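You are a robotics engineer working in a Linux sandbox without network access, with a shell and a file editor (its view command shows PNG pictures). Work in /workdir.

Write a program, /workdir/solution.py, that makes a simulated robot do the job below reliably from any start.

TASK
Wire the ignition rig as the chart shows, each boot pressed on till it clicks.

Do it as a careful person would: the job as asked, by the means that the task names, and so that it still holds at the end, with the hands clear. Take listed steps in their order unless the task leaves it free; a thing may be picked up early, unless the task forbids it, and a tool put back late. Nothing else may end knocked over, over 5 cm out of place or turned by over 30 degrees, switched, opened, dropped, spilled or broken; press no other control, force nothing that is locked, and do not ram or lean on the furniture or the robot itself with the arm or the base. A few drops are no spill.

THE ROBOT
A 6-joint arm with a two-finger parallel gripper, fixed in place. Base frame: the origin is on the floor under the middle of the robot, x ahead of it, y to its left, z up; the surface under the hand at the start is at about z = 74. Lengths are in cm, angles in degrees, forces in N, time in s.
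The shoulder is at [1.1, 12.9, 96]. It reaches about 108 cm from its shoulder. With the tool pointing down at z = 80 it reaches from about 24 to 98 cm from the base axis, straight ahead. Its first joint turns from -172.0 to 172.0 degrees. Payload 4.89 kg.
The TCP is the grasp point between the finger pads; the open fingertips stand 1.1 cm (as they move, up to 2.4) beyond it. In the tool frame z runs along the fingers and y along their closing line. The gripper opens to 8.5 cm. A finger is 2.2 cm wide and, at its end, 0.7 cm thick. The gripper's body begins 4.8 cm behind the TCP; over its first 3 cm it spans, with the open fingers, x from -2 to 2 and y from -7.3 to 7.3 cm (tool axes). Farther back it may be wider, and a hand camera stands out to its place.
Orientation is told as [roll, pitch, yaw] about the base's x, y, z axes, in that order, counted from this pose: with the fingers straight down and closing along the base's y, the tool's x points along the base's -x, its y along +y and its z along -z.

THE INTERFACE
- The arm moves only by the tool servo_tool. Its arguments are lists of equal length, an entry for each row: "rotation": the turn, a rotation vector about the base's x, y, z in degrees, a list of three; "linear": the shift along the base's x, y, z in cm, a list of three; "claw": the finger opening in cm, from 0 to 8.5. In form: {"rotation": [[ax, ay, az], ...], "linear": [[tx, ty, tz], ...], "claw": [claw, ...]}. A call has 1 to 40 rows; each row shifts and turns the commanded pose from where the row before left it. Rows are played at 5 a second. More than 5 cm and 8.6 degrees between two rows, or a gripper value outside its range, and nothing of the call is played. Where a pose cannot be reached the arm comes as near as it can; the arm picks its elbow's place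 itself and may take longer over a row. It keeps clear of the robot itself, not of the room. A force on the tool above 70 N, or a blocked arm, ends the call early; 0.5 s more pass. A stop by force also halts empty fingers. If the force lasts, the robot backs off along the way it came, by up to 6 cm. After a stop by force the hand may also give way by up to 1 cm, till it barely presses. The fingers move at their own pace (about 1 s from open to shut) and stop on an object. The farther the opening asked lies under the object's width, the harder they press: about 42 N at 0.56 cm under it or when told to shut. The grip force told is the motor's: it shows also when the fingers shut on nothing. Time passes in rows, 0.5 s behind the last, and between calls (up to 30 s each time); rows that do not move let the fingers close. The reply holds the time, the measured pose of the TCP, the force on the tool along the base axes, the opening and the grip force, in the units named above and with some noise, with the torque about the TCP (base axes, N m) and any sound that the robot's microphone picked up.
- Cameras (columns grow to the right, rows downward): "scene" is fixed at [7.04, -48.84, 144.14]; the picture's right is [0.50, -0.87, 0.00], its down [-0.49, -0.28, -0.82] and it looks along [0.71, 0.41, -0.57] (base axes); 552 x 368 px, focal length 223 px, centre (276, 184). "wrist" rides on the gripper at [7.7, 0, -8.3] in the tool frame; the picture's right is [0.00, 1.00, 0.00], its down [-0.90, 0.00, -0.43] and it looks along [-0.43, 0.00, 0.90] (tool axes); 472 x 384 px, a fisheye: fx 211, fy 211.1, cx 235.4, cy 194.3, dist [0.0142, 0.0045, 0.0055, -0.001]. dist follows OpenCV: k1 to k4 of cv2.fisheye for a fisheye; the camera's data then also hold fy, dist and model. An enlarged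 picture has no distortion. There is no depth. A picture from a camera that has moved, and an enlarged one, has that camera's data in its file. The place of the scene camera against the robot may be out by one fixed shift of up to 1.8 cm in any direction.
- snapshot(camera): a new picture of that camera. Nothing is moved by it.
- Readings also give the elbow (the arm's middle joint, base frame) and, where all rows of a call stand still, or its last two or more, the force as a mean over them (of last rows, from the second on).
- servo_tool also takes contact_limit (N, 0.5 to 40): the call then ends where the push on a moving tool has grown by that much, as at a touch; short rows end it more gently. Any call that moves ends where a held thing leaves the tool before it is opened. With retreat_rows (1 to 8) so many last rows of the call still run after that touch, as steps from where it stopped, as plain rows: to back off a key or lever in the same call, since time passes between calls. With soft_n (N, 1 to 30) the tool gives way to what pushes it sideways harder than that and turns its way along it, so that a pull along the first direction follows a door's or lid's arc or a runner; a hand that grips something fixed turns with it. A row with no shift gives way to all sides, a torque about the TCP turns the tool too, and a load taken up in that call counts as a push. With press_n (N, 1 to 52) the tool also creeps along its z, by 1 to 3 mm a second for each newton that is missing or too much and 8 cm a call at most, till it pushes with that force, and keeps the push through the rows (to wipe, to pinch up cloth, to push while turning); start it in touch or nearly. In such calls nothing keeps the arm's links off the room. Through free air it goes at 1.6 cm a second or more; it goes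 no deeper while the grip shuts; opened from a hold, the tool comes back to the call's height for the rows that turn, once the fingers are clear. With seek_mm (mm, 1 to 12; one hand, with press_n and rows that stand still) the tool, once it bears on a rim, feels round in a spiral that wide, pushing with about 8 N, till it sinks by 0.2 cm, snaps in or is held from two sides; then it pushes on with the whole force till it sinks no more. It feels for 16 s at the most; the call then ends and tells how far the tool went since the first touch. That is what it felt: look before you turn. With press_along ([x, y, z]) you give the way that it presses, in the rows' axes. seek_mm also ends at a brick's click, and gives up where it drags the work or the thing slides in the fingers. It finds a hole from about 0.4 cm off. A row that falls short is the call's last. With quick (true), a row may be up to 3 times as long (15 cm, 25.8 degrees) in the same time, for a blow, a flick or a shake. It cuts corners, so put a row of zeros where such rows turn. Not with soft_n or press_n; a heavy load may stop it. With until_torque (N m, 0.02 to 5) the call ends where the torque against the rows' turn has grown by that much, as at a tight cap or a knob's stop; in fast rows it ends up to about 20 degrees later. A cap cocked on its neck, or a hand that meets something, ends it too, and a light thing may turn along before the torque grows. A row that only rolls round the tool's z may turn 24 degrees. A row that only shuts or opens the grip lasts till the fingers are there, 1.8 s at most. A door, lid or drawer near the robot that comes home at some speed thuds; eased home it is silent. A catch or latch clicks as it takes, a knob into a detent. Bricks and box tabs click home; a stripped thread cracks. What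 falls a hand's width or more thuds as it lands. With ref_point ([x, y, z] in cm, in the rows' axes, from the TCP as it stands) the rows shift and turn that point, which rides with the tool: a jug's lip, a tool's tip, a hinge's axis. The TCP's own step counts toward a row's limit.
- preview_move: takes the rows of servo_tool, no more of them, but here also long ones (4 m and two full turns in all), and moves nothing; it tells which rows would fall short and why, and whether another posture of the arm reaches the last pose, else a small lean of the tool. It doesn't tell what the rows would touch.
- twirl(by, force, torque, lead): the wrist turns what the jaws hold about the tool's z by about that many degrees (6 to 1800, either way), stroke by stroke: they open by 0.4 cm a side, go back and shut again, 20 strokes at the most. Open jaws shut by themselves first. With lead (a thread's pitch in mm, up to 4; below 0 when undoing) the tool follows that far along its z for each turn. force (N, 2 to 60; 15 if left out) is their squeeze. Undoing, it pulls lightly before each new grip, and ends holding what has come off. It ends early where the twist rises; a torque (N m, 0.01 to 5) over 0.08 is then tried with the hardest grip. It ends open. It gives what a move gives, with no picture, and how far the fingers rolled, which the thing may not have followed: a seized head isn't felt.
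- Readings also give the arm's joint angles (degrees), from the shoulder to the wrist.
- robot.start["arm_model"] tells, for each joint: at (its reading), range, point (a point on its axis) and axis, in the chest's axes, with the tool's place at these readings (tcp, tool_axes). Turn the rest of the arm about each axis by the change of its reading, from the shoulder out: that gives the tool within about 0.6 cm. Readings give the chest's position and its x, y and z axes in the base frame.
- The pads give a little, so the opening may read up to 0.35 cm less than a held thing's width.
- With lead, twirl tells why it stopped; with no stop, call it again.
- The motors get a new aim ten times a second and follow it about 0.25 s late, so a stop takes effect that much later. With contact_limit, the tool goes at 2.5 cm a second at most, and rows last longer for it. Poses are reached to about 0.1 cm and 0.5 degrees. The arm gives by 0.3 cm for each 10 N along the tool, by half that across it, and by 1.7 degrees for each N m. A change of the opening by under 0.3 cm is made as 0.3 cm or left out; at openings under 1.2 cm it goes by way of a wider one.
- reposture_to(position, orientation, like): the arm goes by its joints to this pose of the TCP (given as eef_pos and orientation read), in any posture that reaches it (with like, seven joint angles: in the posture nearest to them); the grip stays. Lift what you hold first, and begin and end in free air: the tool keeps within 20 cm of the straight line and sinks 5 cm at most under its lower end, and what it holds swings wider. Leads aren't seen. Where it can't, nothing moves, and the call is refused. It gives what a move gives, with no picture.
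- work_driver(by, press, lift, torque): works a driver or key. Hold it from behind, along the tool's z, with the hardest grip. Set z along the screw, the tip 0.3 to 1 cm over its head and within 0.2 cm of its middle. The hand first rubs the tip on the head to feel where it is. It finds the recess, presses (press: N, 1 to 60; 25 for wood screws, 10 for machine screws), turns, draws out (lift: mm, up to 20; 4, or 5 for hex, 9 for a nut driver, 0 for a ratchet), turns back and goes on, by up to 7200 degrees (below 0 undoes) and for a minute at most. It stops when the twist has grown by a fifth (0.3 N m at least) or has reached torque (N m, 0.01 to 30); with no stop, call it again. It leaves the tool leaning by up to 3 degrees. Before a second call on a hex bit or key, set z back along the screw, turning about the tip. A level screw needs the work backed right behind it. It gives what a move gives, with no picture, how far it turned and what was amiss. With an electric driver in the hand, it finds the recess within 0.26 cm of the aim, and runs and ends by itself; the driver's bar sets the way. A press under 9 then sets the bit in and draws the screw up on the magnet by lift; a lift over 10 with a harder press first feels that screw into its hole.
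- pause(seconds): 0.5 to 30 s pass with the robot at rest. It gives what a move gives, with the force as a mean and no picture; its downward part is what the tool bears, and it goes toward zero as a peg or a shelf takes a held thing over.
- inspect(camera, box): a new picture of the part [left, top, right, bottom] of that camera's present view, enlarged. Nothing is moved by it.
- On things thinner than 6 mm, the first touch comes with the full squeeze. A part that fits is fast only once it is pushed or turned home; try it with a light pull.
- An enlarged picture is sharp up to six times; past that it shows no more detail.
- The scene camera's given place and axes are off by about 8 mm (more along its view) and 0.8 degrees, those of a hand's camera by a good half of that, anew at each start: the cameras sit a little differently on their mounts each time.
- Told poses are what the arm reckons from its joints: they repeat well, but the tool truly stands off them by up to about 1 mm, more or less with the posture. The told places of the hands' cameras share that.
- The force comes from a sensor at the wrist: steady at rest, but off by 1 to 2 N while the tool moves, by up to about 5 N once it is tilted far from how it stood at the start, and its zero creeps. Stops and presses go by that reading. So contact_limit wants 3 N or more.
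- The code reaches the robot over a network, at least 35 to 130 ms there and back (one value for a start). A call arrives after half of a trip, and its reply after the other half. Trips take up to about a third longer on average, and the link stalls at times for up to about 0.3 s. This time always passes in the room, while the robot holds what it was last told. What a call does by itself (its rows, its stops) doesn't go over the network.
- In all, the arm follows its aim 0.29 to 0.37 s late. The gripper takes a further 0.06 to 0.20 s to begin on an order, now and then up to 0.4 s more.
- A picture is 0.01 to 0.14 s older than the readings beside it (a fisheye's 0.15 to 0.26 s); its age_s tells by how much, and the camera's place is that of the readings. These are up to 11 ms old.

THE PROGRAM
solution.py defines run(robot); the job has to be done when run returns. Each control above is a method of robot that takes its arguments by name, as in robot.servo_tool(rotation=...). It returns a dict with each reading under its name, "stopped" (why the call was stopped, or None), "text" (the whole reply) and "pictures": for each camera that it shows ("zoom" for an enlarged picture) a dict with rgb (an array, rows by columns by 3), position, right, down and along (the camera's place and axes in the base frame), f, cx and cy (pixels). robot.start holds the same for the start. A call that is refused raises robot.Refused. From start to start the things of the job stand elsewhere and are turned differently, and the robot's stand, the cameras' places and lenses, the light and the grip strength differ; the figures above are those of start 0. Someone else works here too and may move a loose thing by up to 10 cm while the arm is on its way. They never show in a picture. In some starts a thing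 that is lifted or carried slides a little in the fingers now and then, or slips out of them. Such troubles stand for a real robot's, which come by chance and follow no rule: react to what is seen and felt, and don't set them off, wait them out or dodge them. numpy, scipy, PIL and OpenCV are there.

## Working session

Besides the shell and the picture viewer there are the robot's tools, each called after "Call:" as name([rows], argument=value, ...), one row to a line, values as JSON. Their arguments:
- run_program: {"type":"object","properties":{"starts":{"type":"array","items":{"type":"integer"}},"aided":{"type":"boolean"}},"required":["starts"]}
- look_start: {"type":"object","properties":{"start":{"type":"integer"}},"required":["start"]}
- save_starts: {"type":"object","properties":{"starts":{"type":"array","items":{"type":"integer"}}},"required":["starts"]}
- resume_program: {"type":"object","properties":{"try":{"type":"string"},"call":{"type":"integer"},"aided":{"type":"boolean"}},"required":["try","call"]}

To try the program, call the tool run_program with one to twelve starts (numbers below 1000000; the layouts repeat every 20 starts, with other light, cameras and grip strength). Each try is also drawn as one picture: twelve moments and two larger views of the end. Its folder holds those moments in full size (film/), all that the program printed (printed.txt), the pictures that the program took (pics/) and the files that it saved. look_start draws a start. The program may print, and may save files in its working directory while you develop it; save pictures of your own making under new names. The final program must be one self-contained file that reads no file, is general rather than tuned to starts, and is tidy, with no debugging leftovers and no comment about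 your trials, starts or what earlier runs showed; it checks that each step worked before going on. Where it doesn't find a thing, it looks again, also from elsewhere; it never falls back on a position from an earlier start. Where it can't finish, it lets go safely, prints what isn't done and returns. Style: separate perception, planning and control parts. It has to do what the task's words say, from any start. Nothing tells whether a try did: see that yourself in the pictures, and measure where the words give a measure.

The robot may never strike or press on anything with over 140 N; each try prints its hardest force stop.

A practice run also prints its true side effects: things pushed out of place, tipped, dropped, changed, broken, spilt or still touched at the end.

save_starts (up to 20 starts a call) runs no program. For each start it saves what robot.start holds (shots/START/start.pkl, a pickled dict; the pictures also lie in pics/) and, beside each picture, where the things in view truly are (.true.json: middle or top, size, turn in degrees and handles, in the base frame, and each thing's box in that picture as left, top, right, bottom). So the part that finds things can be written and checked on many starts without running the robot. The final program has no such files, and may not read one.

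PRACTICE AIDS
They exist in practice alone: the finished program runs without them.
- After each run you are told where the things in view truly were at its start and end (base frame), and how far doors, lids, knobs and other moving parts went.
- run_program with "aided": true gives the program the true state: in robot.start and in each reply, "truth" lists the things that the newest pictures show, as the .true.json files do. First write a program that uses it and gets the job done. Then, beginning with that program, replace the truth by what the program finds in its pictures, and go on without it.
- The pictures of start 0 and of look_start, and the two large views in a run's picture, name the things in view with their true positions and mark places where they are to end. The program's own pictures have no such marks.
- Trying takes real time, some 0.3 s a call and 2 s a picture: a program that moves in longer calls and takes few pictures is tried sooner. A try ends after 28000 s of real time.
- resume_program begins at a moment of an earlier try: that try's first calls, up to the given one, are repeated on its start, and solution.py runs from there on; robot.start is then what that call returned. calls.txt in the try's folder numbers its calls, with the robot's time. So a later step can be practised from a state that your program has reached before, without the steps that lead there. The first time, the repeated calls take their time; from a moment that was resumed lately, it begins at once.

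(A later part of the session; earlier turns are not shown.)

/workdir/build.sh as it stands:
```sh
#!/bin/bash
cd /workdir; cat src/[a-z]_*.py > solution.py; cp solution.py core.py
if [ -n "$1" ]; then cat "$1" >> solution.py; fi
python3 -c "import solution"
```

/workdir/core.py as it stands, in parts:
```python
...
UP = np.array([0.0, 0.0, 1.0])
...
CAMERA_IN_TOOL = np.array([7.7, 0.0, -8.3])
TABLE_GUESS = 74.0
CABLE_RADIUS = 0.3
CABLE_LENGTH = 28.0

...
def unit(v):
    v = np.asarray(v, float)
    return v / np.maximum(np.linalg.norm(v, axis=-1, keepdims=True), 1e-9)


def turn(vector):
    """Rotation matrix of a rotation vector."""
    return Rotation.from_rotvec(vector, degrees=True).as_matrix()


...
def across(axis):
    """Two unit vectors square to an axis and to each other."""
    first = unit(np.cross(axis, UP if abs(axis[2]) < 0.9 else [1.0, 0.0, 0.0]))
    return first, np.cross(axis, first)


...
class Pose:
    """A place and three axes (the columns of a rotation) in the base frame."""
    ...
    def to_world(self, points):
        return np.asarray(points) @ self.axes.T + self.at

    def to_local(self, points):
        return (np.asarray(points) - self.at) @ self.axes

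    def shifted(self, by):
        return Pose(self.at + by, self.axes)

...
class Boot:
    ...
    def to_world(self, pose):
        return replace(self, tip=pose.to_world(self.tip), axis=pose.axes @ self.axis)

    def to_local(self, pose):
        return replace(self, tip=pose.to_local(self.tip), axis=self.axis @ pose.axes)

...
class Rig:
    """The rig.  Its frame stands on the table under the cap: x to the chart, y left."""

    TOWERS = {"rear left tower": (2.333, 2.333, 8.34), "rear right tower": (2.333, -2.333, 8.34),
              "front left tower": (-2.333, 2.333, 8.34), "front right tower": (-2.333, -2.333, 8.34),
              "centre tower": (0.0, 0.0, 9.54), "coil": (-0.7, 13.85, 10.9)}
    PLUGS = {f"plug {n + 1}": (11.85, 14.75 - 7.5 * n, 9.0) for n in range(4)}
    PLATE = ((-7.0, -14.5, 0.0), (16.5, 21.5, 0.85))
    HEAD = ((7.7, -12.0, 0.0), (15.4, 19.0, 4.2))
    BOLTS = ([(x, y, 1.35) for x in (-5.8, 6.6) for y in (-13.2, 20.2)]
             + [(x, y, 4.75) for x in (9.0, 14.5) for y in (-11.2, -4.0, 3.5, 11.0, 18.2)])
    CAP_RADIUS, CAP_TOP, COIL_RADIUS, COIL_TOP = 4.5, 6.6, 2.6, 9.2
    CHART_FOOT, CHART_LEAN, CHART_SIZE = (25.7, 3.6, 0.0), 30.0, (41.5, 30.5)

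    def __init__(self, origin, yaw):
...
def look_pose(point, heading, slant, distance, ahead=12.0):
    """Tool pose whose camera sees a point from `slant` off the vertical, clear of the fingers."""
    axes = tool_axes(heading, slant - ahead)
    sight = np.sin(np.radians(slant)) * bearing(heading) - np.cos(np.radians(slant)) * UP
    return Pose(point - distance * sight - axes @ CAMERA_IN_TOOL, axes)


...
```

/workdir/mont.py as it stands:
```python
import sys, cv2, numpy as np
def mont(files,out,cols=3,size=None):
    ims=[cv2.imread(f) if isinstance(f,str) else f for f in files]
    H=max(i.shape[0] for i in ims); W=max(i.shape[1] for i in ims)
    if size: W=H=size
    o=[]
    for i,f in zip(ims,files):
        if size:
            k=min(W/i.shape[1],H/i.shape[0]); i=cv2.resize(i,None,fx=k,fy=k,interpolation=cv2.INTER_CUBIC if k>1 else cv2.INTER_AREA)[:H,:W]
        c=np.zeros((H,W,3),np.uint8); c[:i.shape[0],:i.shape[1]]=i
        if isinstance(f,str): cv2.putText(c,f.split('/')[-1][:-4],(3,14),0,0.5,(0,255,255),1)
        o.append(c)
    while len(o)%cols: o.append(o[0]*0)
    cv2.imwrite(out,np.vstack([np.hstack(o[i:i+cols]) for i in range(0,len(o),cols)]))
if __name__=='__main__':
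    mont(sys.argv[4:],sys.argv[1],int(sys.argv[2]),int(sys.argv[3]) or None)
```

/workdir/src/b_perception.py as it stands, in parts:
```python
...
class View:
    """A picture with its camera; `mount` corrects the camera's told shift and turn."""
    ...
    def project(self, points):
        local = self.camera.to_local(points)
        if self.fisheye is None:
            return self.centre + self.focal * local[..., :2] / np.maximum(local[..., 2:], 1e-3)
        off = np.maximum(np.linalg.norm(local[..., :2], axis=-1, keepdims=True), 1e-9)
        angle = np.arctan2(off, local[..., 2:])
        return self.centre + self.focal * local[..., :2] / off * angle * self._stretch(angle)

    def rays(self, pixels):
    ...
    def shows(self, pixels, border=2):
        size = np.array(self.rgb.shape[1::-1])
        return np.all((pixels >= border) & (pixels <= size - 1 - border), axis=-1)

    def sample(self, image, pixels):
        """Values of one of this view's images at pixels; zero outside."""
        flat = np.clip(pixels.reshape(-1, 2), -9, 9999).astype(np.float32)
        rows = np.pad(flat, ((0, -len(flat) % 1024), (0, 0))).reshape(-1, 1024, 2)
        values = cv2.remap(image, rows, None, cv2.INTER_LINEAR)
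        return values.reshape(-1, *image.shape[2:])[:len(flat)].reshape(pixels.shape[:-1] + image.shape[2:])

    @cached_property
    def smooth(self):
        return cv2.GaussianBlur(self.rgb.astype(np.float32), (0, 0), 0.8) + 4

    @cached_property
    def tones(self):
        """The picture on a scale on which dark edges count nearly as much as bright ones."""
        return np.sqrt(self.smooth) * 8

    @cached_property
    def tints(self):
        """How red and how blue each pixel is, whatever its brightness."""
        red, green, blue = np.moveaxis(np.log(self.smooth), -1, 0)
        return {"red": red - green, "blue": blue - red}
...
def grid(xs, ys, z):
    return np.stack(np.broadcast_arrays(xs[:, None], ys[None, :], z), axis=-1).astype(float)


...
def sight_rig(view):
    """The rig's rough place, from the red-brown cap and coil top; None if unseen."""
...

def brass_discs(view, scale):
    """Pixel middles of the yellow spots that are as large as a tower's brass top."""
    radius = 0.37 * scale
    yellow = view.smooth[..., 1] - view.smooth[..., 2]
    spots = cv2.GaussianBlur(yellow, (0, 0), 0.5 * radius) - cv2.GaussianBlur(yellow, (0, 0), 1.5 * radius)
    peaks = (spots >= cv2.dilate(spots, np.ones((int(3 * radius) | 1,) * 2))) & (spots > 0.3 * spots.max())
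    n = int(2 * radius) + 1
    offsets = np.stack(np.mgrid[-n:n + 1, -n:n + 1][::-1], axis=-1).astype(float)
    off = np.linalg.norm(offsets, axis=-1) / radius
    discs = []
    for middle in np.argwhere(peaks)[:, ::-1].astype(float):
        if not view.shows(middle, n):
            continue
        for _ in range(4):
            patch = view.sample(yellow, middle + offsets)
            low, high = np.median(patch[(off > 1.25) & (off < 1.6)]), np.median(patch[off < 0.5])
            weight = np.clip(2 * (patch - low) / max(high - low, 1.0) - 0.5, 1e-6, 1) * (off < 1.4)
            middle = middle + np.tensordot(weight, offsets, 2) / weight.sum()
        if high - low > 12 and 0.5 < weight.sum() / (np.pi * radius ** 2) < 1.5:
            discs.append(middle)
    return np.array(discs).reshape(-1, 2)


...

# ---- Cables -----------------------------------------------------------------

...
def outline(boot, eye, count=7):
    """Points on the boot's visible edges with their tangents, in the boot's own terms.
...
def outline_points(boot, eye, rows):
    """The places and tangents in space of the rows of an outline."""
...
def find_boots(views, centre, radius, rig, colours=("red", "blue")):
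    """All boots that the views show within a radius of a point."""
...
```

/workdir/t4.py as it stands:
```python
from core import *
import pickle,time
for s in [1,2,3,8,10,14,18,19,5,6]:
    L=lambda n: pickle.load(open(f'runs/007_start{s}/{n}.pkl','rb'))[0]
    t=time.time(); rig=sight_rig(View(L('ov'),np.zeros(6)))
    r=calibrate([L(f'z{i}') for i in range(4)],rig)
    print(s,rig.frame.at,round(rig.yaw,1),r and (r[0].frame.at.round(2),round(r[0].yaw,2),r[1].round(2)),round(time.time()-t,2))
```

View /workdir/v/a.png

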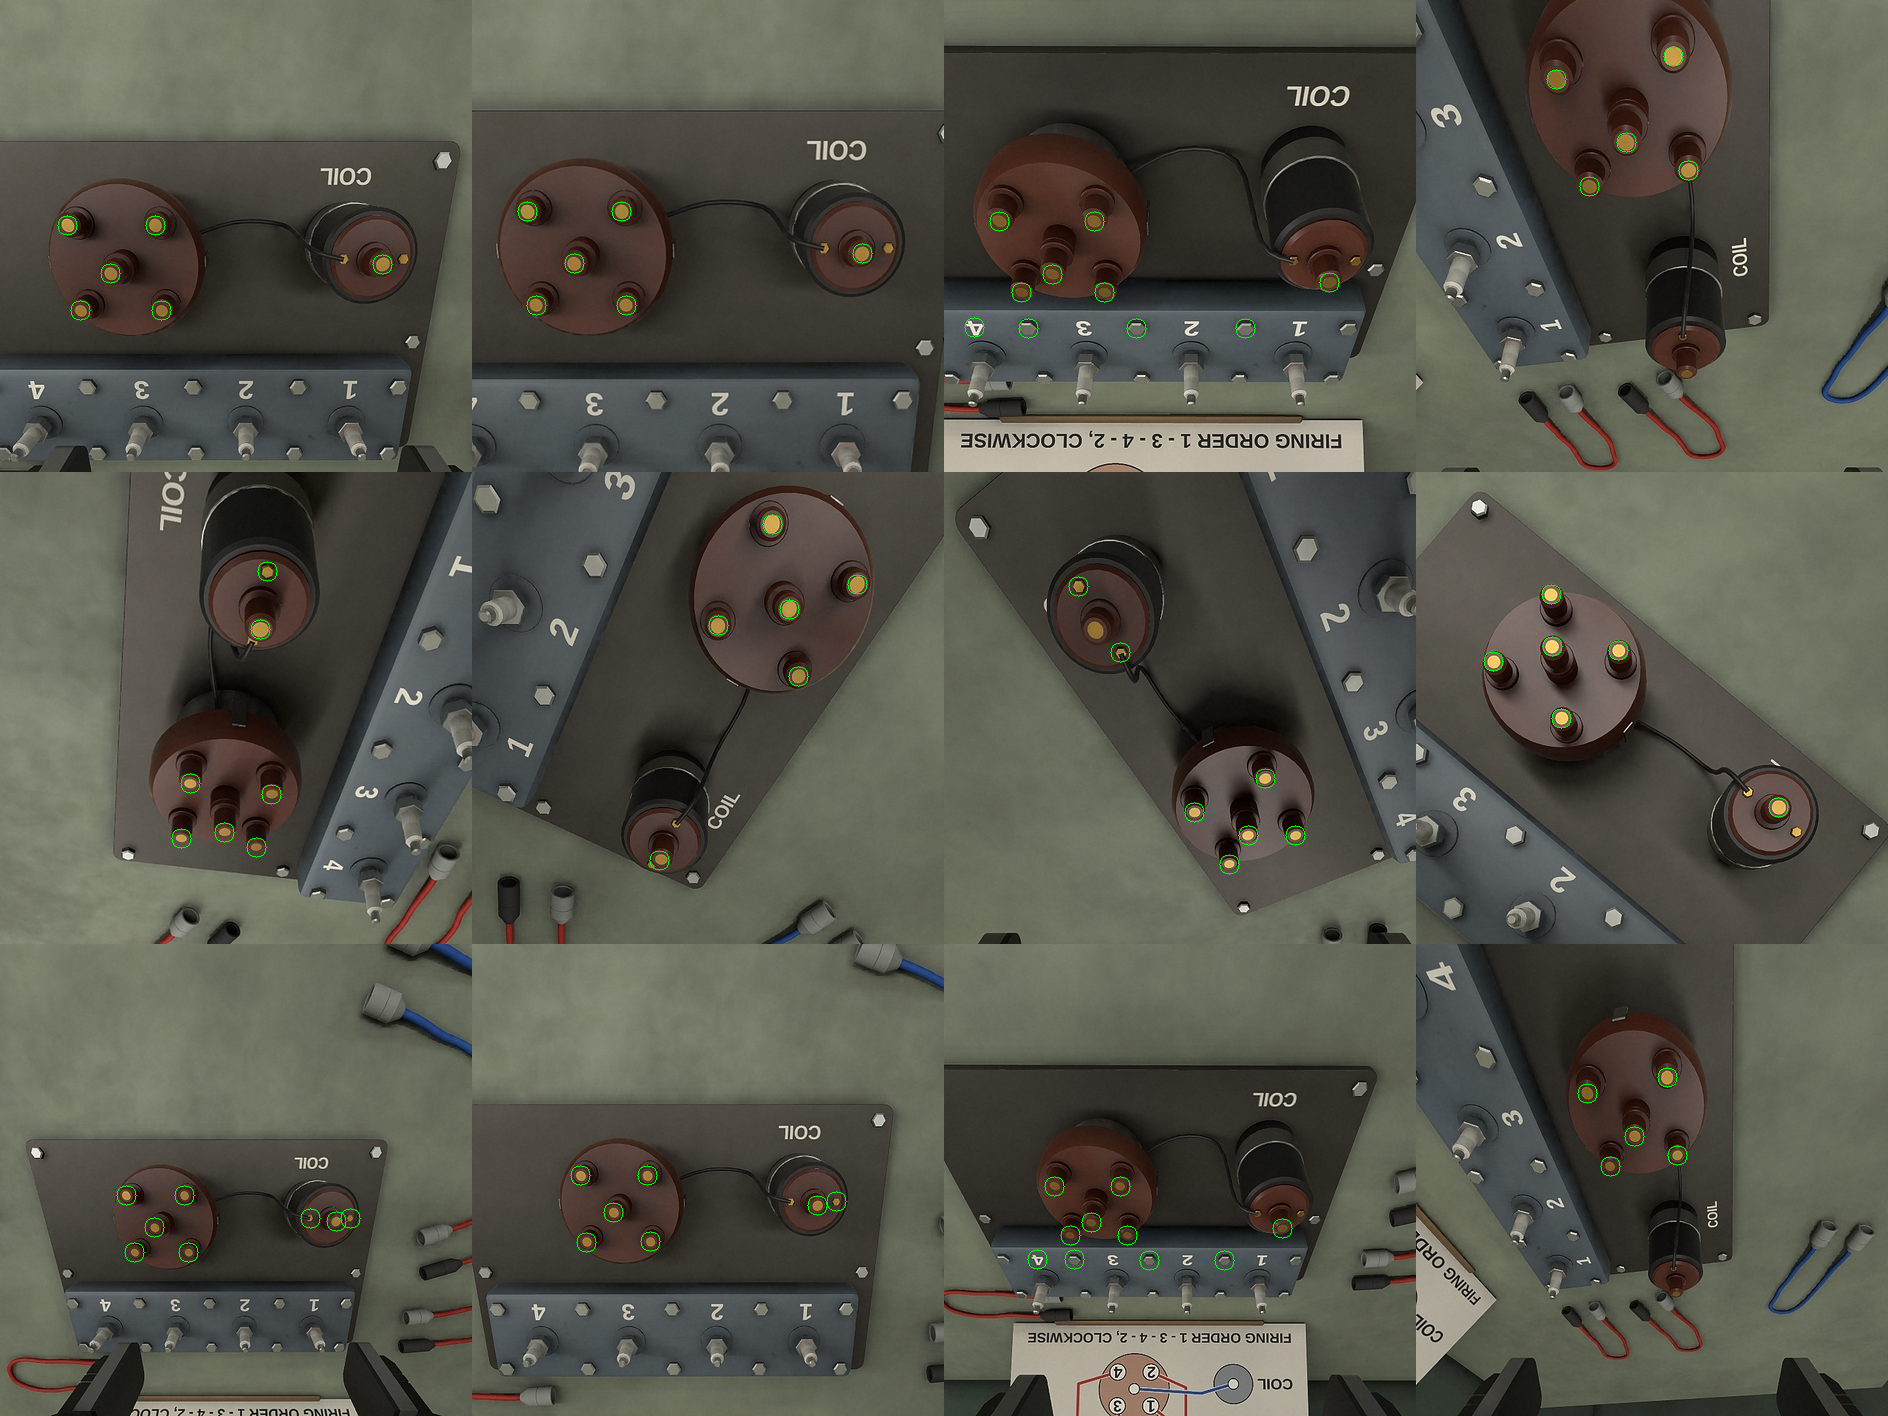

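```bash
cd /workdir && python3 - <<'E'
import re
p='src/b_perception.py'
s=open(p).read()
a=s.index('def brass_discs'); b=s.index('# ---- Cables')
new='''def yellow_spots(view, scale):
    """Pixels of the yellow spots that are about as large as a tower's brass top."""
    radius = BRASS_RADIUS * scale
    spots = cv2.GaussianBlur(view.yellow, (0, 0), 0.5 * radius) - cv2.GaussianBlur(view.yellow, (0, 0), 1.5 * radius)
    peaks = (spots >= cv2.dilate(spots, np.ones((int(3 * radius) | 1,) * 2))) & (spots > 0.25 * spots.max())
    return np.argwhere(peaks)[:, ::-1].astype(float)


def match_cap(view, rig, spots):
    """Pairs (tower number, pixel) for the cap, by the shift that lays its five towers on spots."""
    tops = rig.frame.to_world(list(Rig.TOWERS.values())[:5])
    expected, scale = view.project(tops), view.scale(tops[4])
    shifts = spots - expected[4]
    gaps = np.linalg.norm(expected[:, None] + shifts[:, None, None] - spots, axis=-1) / scale
    costs = gaps.min(axis=2).max(axis=1) + (np.linalg.norm(shifts, axis=1) > 5 * scale)
    if not len(costs) or costs.min() > 1.0:
        return []
    return list(enumerate(spots[gaps[costs.argmin()].argmin(axis=1)]))


def brass_top(view, top):
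    """The exact pixel of the brass disc that is expected at `top`; None if it does not show."""
    steps = np.linspace(-1.7, 1.7, 35) * BRASS_RADIUS
    offsets = grid(steps, steps, 0.0)
    off = np.linalg.norm(offsets, axis=-1) / BRASS_RADIUS
    for _ in range(6):
        pixels = view.project(top + offsets)
        patch = view.sample(view.yellow, pixels)
        low, high = np.median(patch[(off > 1.25) & (off < 1.6)]), np.median(patch[off < 0.6])
        weight = np.clip(2 * (patch - low) / max(high - low, 1.0) - 0.5, 1e-6, 1) * (off < 1.4)
        top = top + np.tensordot(weight, offsets, 2) / weight.sum()
    whole = view.shows(pixels).all() and 0.7 < weight.sum() / np.sum(off < 1) < 1.3
    return view.project(top) if whole and high - low > 10 else None


def calibrate(pictures, rig):
    """The rig's exact place and the camera's mount error, or None if the views disagree."""
    towers = np.array(list(Rig.TOWERS.values()))
    state = np.r_[np.zeros(6), rig.frame.at, rig.yaw]
    views = [View(picture, state[:6]) for picture in pictures]
    scales = [view.scale(rig.frame.to_world(towers[4])) for view in views]
    matches = [match_cap(view, rig, yellow_spots(view, scale)) for view, scale in zip(views, scales)]

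    def errors(x):
        tops = towers @ turn(UP * x[9]).T + x[6:9]
        misses = [(View(picture, x[:6]).project(tops)[[n for n, _ in pairs]] - [at for _, at in pairs]) / scale
                  for picture, pairs, scale in zip(pictures, matches, scales) if pairs]
        return np.concatenate([miss.ravel() for miss in misses] + [0.02 * x[:6]])

    for _ in range(3):
        if sum(len(pairs) >= 5 for pairs in matches) < 3:
            return None
        fit = least_squares(errors, state, loss="soft_l1", f_scale=0.02)
        state = fit.x
        rig = Rig(state[6:9], state[9])
        views = [View(picture, state[:6]) for picture in pictures]
        found = [[brass_top(view, top) for top in rig.frame.to_world(towers)] for view in views]
        matches = [[(n, at) for n, at in enumerate(row) if at is not None] for row in found]
    whole = sum(len(pairs) == len(towers) for pairs in matches)
    return (rig, state[:6]) if whole >= 2 and np.percentile(np.abs(fit.fun), 85) < 0.05 else None


'''
s=s[:a]+new+s[b:]
s=s.replace('''    @cached_property
    def tints(self):''','''    @cached_property
    def yellow(self):
        return self.smooth[..., 1] - self.smooth[..., 2]

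    @cached_property
    def tints(self):''')
open(p,'w').write(s)
p='src/a_geometry.py'
s=open(p).read()
s=s.replace("CABLE_RADIUS = 0.3\n","BRASS_RADIUS = 0.37\nCABLE_RADIUS = 0.3\n")
open(p,'w').write(s)
E
./build.sh; python3 t4.py
cat > t6.py <<'E'
import pickle, numpy as np, cv2
from core import *
np.set_printoptions(precision=3,suppress=True,linewidth=160)
for s in (0,2):
    out,t=pickle.load(open(f'runs/008_start{s}/metro.pkl','rb'))
    rig0=sight_rig(View({**__import__('json').load(open(f'runs/008_start{s}/pics/005_wrist.json')),'rgb':cv2.imread(f'runs/008_start{s}/pics/005_wrist.png')[...,::-1]},np.zeros(6))) if 0 else None
    pics=[o[1] for o in out if o[0]=='rig']
    p=pics[0]; v=View(p,np.zeros(6)); r=v.rays(np.array([236.,236]))
    P=v.camera.at+r*(83-v.camera.at[2])/r[2]
    rig0=Rig([P[0],P[1]-6.5,74],0)
    rig,m=calibrate(pics,rig0); print(s,rig.frame.at,rig.yaw,m)
    towers=rig.frame.to_world(list(Rig.TOWERS.values()))
    obs=[(p,n,at) for p in pics for n,top in enumerate(towers) for at in [brass_top(View(p,m),top)] if at is not None]
    print(len(obs))
    for mode in ('fix','free c','free c f'):
        def err(x):
            T=x[6:24].reshape(6,3); e=[]
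            for p,n,at in obs:
                v=View(p,x[:6])
                if 'c' in mode.split(): v.centre=v.centre+x[24:26]
                if 'f' in mode.split(): v.focal=v.focal*(1+x[26])
                e.append((v.project(T[n])-at)/v.scale(T[n]))
            return np.r_[np.concatenate(e),1e-4*x[24:]]
        f=least_squares(err,np.r_[m,towers.ravel(),0,0,0],loss='soft_l1',f_scale=0.02)
        T=f.x[6:24].reshape(6,3); o=T[:4].mean(0)*[1,1,0]+[0,0,74]
        print(mode,f.x[:6],f.x[24:],'rms',f.fun.std()); print(o,(T-o).ravel())
E
python3 t6.py
```

```text
1 [65.5 -9.  74. ] -6.8 (array([66.7 , -8.56, 74.05]), np.float64(0.17), array([ 0.29,  0.22,  0.13,  0.04,  0.11, -0.58])) 0.23
2 [65.  -4.5 74. ] -6.7 (array([66.61, -3.42, 73.96]), np.float64(-0.02), array([ 0.18,  0.34,  0.78, -0.02,  0.07,  0.31])) 0.21
3 [ 58.  -22.5  74. ] 1.5 None 0.08
8 [70.5 -3.5 74. ] -6.8 (array([71.72, -3.49, 73.97]), np.float64(0.66), array([ 0.08, -0.1 ,  0.67,  0.44,  0.18, -0.63])) 0.22
10 [61. -4. 74.] -2.9 (array([61.71, -3.39, 74.04]), np.float64(-0.21), array([ 0.04,  0.07,  0.16, -0.15, -0.23, -0.26])) 0.21
14 [ 61.5 -17.5  74. ] -2.9 (array([ 61.86, -18.53,  74.04]), np.float64(0.33), array([-0.39,  0.15, -0.06,  0.26,  0.18, -0.09])) 0.23
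18 [57.5 -8.5 74. ] 3.0 (array([56.72, -8.48, 74.08]), np.float64(-0.41), array([-0.  ,  0.21,  0.15,  0.35, -0.57,  0.52])) 0.2
19 [61. -9. 74.] -2.9 (array([61.58, -8.44, 74.02]), np.float64(-0.42), array([ 0.23, -0.13,  0.57, -0.16, -0.31,  0.74])) 0.23
5 [ 57. -17.  74.] 1.5 (array([ 56.63, -18.53,  74.05]), np.float64(0.01), array([-0.38,  0.13, -0.03,  0.06, -0.22, -0.19])) 0.3
6 [70.5 -8.5 74. ] -8.8 (array([71.78, -8.42, 74.03]), np.float64(0.08), array([-0.18, -0.2 , -0.43, -0.18,  0.26, -0.7 ])) 0.22
0 [ 66.805 -13.398  74.032] 0.001263808162604549 [-0.208  0.232  0.023  0.143  0.18   0.02 ]
96
fix [-0.187  0.287 -0.237  0.132  0.123  0.056] [0. 0. 0.] rms 0.011553926615197281
[ 66.798 -13.47   74.   ] [ 2.35   2.348  8.361  2.347 -2.348  8.368 -2.347  2.348  8.355 -2.349 -2.348  8.363 -0.001  0.001  9.563 -0.695 13.996 10.936]
free c [-0.175  0.292 -0.234  0.131  0.115  0.09 ] [0.188 0.099 0.   ] rms 0.011375912826964422
[ 66.793 -13.469  74.   ] [ 2.351  2.345  8.36   2.344 -2.349  8.368 -2.345  2.35   8.355 -2.351 -2.346  8.363 -0.001  0.002  9.562 -0.685 13.994 10.936]
free c f [-0.176  0.292 -0.237  0.112  0.118  0.087] [ 0.194  0.091 -0.001] rms 0.011358580954064817
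[ 66.794 -13.478  74.   ] [ 2.354  2.348  8.36   2.348 -2.352  8.369 -2.348  2.353  8.355 -2.354 -2.348  8.365 -0.001  0.002  9.564 -0.687 14.013 10.94 ]
2 [66.673 -3.418 74.041] 0.6466062356296581 [ 0.093  0.322  0.727 -0.135  0.425 -0.275]
96
fix [ 0.11   0.402  0.416 -0.13   0.4   -0.331] [0. 0. 0.] rms 0.01424936251228631
[66.685 -3.486 74.   ] [ 2.325  2.383  8.363  2.383 -2.322  8.379 -2.384  2.321  8.367 -2.325 -2.382  8.385  0.002  0.003  9.578 -0.876 14.023 10.929]
free c [ 0.112  0.422  0.41  -0.133  0.4   -0.329] [0.029 0.326 0.   ] rms 0.013925949087228258
[66.685 -3.486 74.   ] [ 2.326  2.383  8.363  2.383 -2.322  8.379 -2.384  2.321  8.367 -2.325 -2.382  8.386  0.002  0.003  9.579 -0.875 14.023 10.929]
free c f [ 0.113  0.423  0.416 -0.108  0.396 -0.32 ] [0.033 0.343 0.002] rms 0.013838792624388207
[66.683 -3.476 74.   ] [ 2.322  2.379  8.364  2.379 -2.318  8.378 -2.379  2.318  8.369 -2.321 -2.378  8.385  0.002  0.003  9.577 -0.87  13.999 10.922]
```

```bash
cd /workdir && python3 - <<'E'
p='src/a_geometry.py'
s=open(p).read()
s=s.replace("2.333","2.35").replace("8.34","8.37").replace("9.54","9.57").replace("13.85","14.0").replace("10.9)","10.93)")
open(p,'w').write(s)
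E
./build.sh; cat > t7.py <<'E'
import pickle, numpy as np, cv2
from core import *
from mont import mont
np.set_printoptions(precision=3,suppress=True,linewidth=160)
def load(s):
    out,t=pickle.load(open(f'runs/008_start{s}/metro.pkl','rb'))
    pics=[o[1] for o in out if o[0]=='rig']
    p=pics[0]; v=View(p,np.zeros(6)); r=v.rays(np.array([236.,236]))
    P=v.camera.at+r*(83-v.camera.at[2])/r[2]
    rig,m=calibrate(pics,Rig([P[0],P[1]-6.5,74],0)); print(s,rig.frame.at,rig.yaw,m)
    return out,t,rig,m
def circ(im,v,c,r,col,axis=UP):
    a,b=across(axis); t=np.linspace(0,2*np.pi,48)[:,None]
    px=v.project(c+r*(a*np.cos(t)+b*np.sin(t)))
    cv2.polylines(im,[np.round(px*16).astype(np.int32)],True,col,1,cv2.LINE_AA,4)
if __name__=='__main__':
  ims=[]
  out,t,rig,m=load(0)
  for tag,k in (('plug0',1),('plug3',4)):
    for o in out:
        if o[0]==tag:
            v=View(o[1],m); im=np.ascontiguousarray(v.rgb[...,::-1]); top=rig.terminals[f'plug {k}'].top
            circ(im,v,top,0.3,(0,255,0)); circ(im,v,top-UP*1,0.52,(0,255,255)); circ(im,v,top-UP*3.1,0.52,(0,0,255))
            ims.append(im)
  mont(ims,'v/a.png',4)
E
python3 t7.py
```

```text
0 [ 66.804 -13.47   73.995] 0.027913620387991108 [-0.185  0.29  -0.245  0.134  0.136  0.001]
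```

View /workdir/v/a.png

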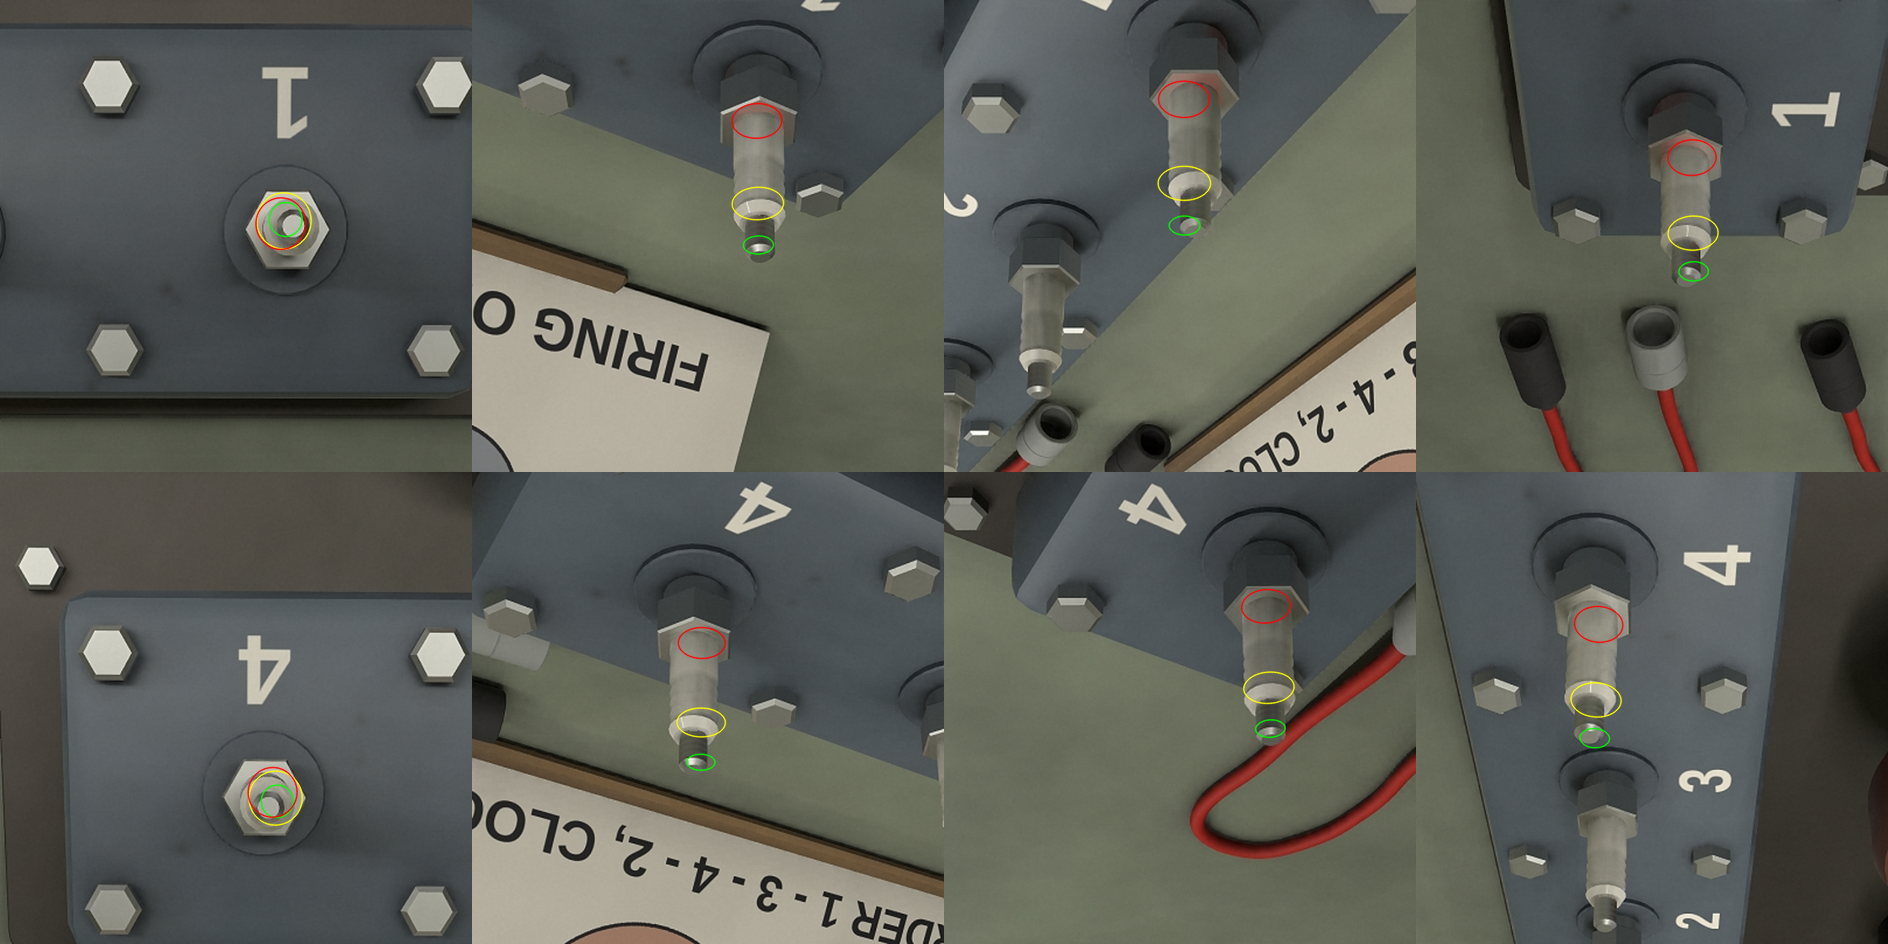

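```bash
cd /workdir && cat > t8.py <<'E'
from t7 import *
out,t,rig,m=load(0)
px={'plug0':[(293,225),(289,257),(248,227),(270,278)],'plug3':[(270,334),(222,293),(327,267),(174,264)]}
for tag in px:
    vs=[View(o[1],m) for o in out if o[0]==tag]
    f=least_squares(lambda x:np.concatenate([v.project(x)-p for v,p in zip(vs,px[tag])]),rig.frame.to_world([12,3,9]))
    print(rig.frame.to_local(f.x),f.fun)
ims=[]
for s in (0,2):
  out,t,rig,m=load(s)
  for tag,k in (('plug0',0),('plug3',3)):
    for o in out:
        if o[0]==tag:
            v=View(o[1],m); top=rig.frame.to_world([12,14.9-7.6*k,9.0])
            im=np.ascontiguousarray(v.rgb[...,::-1])
            circ(im,v,top,0.2,(0,255,0)); circ(im,v,top-UP*1.1,0.52,(0,255,255)); circ(im,v,top-UP*3.1,0.52,(0,0,255))
            c=v.project(top-UP*1.5).astype(int); im=im[max(0,c[1]-110):c[1]+110,max(0,c[0]-110):c[0]+110]
            ims.append(im)
mont(ims,'v/a.png',4,440)
E
python3 t8.py
```

```text
0 [ 66.804 -13.47   73.995] 0.027913620387991108 [-0.185  0.29  -0.245  0.134  0.136  0.001]
[11.971 14.89   9.111] [-0.007  0.756 -0.389 -2.53   1.081  0.949  1.047  1.691]
[11.937 -7.885  9.098] [-0.423 -0.061 -1.256  0.988 -1.128 -2.124 -0.556  1.249]
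0 [ 66.804 -13.47   73.995] 0.027913620387991108 [-0.185  0.29  -0.245  0.134  0.136  0.001]
2 [66.674 -3.476 74.008] 0.599830384960648 [ 0.111  0.387  0.468 -0.136  0.37  -0.219]
```

View /workdir/v/a.png

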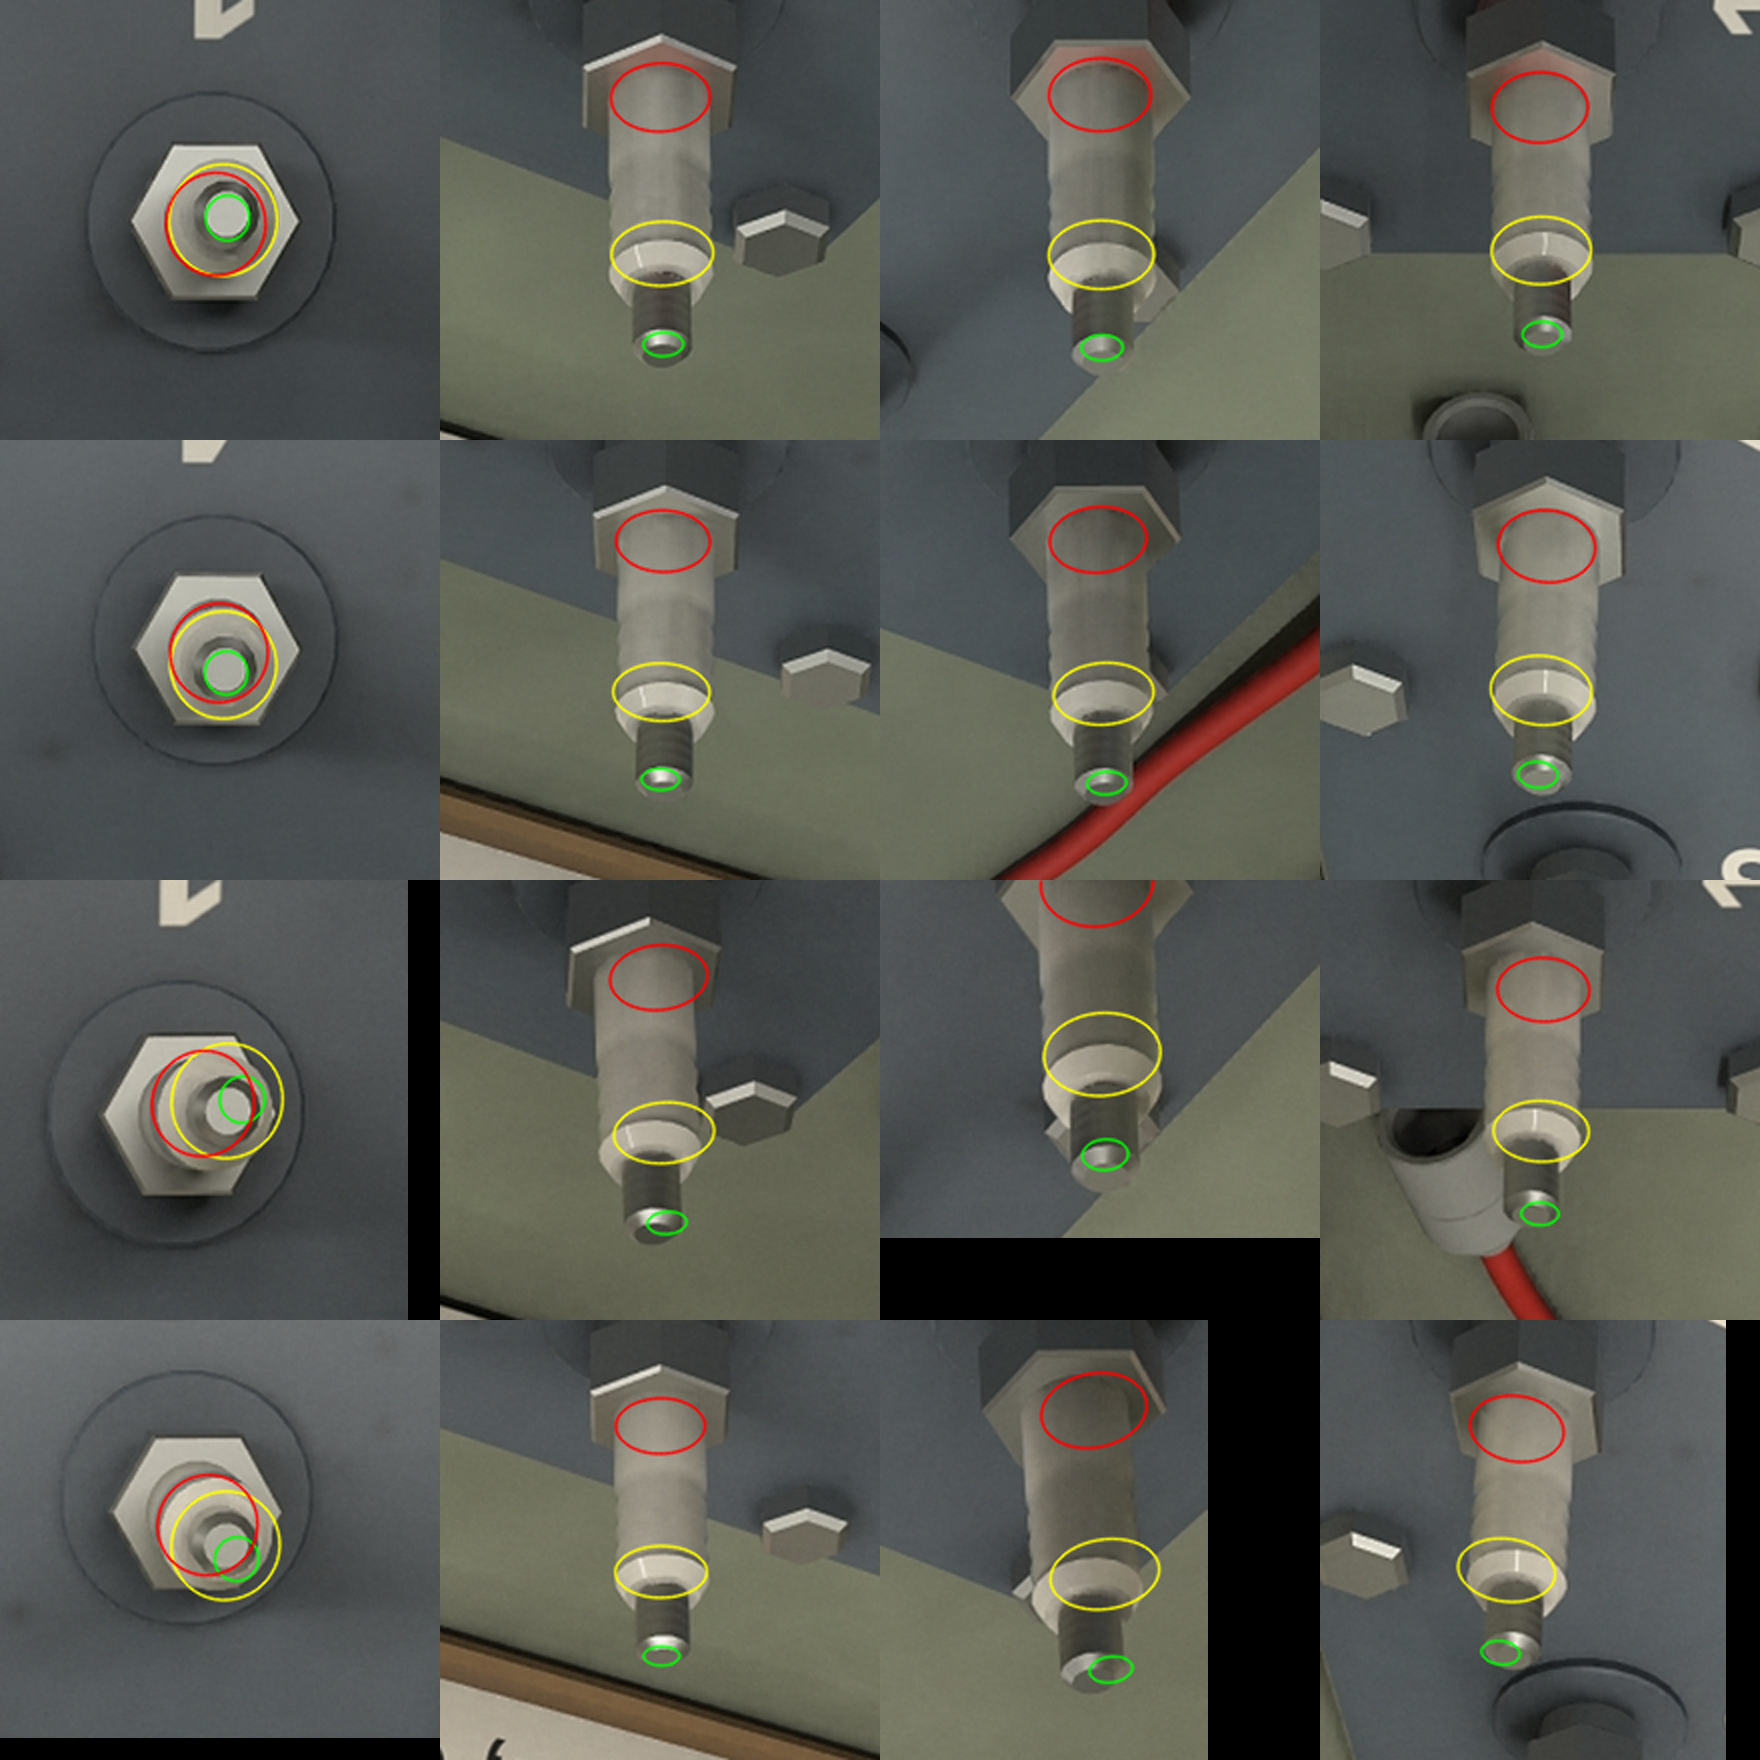

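```bash
cd /workdir && python3 - <<'E'
p='src/a_geometry.py'
s=open(p).read()
s=s.replace('(11.85, 14.75 - 7.5 * n, 9.0)','(12.0, 14.9 - 7.6 * n, 9.1)')
open(p,'w').write(s)
E
./build.sh; cat > t9.py <<'E'
from core import *
np.set_printoptions(precision=3,suppress=True,linewidth=160)
rng=np.random.default_rng(0)
towers=np.array(list(Rig.TOWERS.values())); plugs=np.array(list(Rig.PLUGS.values()))
CAM=np.column_stack([[0,1,0],unit([-0.9,0,-0.43]),unit([-0.43,0,0.9])])
P=np.array([0,6.5,9.])
def pic(pose):
    A=pose.axes@CAM
    return dict(rgb=np.zeros((472,472,3)),position=pose.to_world(CAMERA_IN_TOOL),right=A[:,0],down=A[:,1],along=A[:,2],f=600,cx=236,cy=236)
def lp(h,s,d,side=0,ahead=12):
    p=look_pose(P,h,s,d,ahead); return p.shifted(p.axes[:,1]*side)
sets={'orbit8':[lp(*a) for a in [(0,10,24),(0,10,40),(0,40,30),(80,40,27),(-80,40,36),(120,20,28),(-120,25,26),(40,-15,30)]],
'side5':[lp(0,10,26,12),lp(0,10,26,-12),lp(90,35,26),lp(-90,35,34),lp(0,45,30)],
'side4':[lp(0,10,26,13),lp(0,10,26,-13),lp(90,35,26,10),lp(-90,35,34,10)],
'side6':[lp(0,10,26,13),lp(0,10,26,-13),lp(90,30,26,12),lp(90,30,26,-12),lp(-90,30,34),lp(0,45,30)],
'side5b':[lp(0,15,26,13),lp(0,15,26,-13),lp(100,30,24,0,25),lp(-100,30,24,0,25),lp(0,45,38)],
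'side5c':[lp(0,15,26,13),lp(0,15,26,-13),lp(100,30,24,10,25),lp(-100,30,24,10,25),lp(0,45,38)],
}
for name,poses in sets.items():
    E=[]
    for _ in range(30):
        pics=[pic(p) for p in poses]
        obs=[View(q,np.r_[rng.normal(0,0.02,3),rng.normal(0,0.02,3)]).project(towers)+rng.normal(0,0.15,(6,2)) for q in pics]
        def err(x):
            T=towers@turn(UP*x[9]).T+x[6:9]
            return np.concatenate([((View(q,x[:6]).project(T)-o)/20).ravel() for q,o in zip(pics,obs)]+[0.02*x[:6]])
        x=least_squares(err,np.zeros(10)).x
        v=View(pic(Pose(np.zeros(3),np.eye(3))),x[:6]); v0=View(pic(Pose(np.zeros(3),np.eye(3))),np.zeros(6))
        inhand=v.camera.to_world(v0.camera.to_local([0,0,3.]))-[0,0,3]
        E.append(np.r_[x[9],np.linalg.norm((plugs@turn(UP*x[9]).T+x[6:9]-plugs)[:,:2],axis=1).max(),x[6:9],inhand])
    print(name,np.sqrt((np.array(E)**2).mean(0)))
E
python3 t9.py
```

```text
orbit8 [0.275 0.092 0.031 0.011 0.02  0.018 0.035 0.021]
side5 [0.093 0.037 0.018 0.013 0.046 0.038 0.025 0.049]
side4 [0.061 0.04  0.022 0.02  0.078 0.051 0.028 0.082]
side6 [0.049 0.025 0.012 0.014 0.049 0.039 0.021 0.053]
side5b [0.072 0.03  0.016 0.01  0.084 0.018 0.022 0.083]
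side5c [0.062 0.03  0.012 0.016 0.08  0.026 0.022 0.085]
```

```bash
cd /workdir && cat > t10.py <<'E'
from t7 import *
import time
def draw_boot(im,v,b,col=(0,255,0)):
    rows=outline(b,v.camera.at); P,_=outline_points(b,v.camera.at,rows)
    for p in v.project(P): cv2.circle(im,tuple(np.round(p*16).astype(int)),20,col,-1,cv2.LINE_AA,4)
if __name__=='__main__':
    out,t,rig,m=load(0)
    vs=[View(o[1],m) for o in out if o[0]=='boots']
    t0=time.time(); bs=find_boots(vs,np.array([68,-37,75.]),8,rig); print(time.time()-t0)
    for b in bs: print(b.shape.name,b.colour,b.middle,b.axis,b.support)
    for b in t:
        if 'boot' in b['name'] and b['centre'][1]<-30: print(b)
    ims=[]
    for v in vs:
        im=np.ascontiguousarray(v.rgb[...,::-1])
        for b in bs: draw_boot(im,v,b)
        ims.append(im)
    mont(ims,'v/a.png',2,900)
E
python3 t10.py
```

```text
0 [ 66.804 -13.47   73.995] 0.027913620387991108 [-0.185  0.29  -0.245  0.134  0.136  0.001]
2.530637264251709
long red [ 70.21  -38.165  74.79 ] [ 0.371  0.929 -0.003] 0.7039252100764094
short red [ 66.259 -36.087  74.863] [ 0.365  0.931 -0.011] 0.684277714909734
{'name': 'short tower boot', 'centre': [66.2, -36.1, 74.9], 'size': [1.8, 1.8, 3.2], 'yaw': -107.0, 'tilt': 90, 'foot_top_z': [74.0, 75.8]}
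{'name': 'long plug boot', 'centre': [70.1, -38.2, 74.8], 'size': [1.6, 1.6, 4.2], 'yaw': -61.0, 'tilt': 90, 'foot_top_z': [74.0, 75.6]}
```

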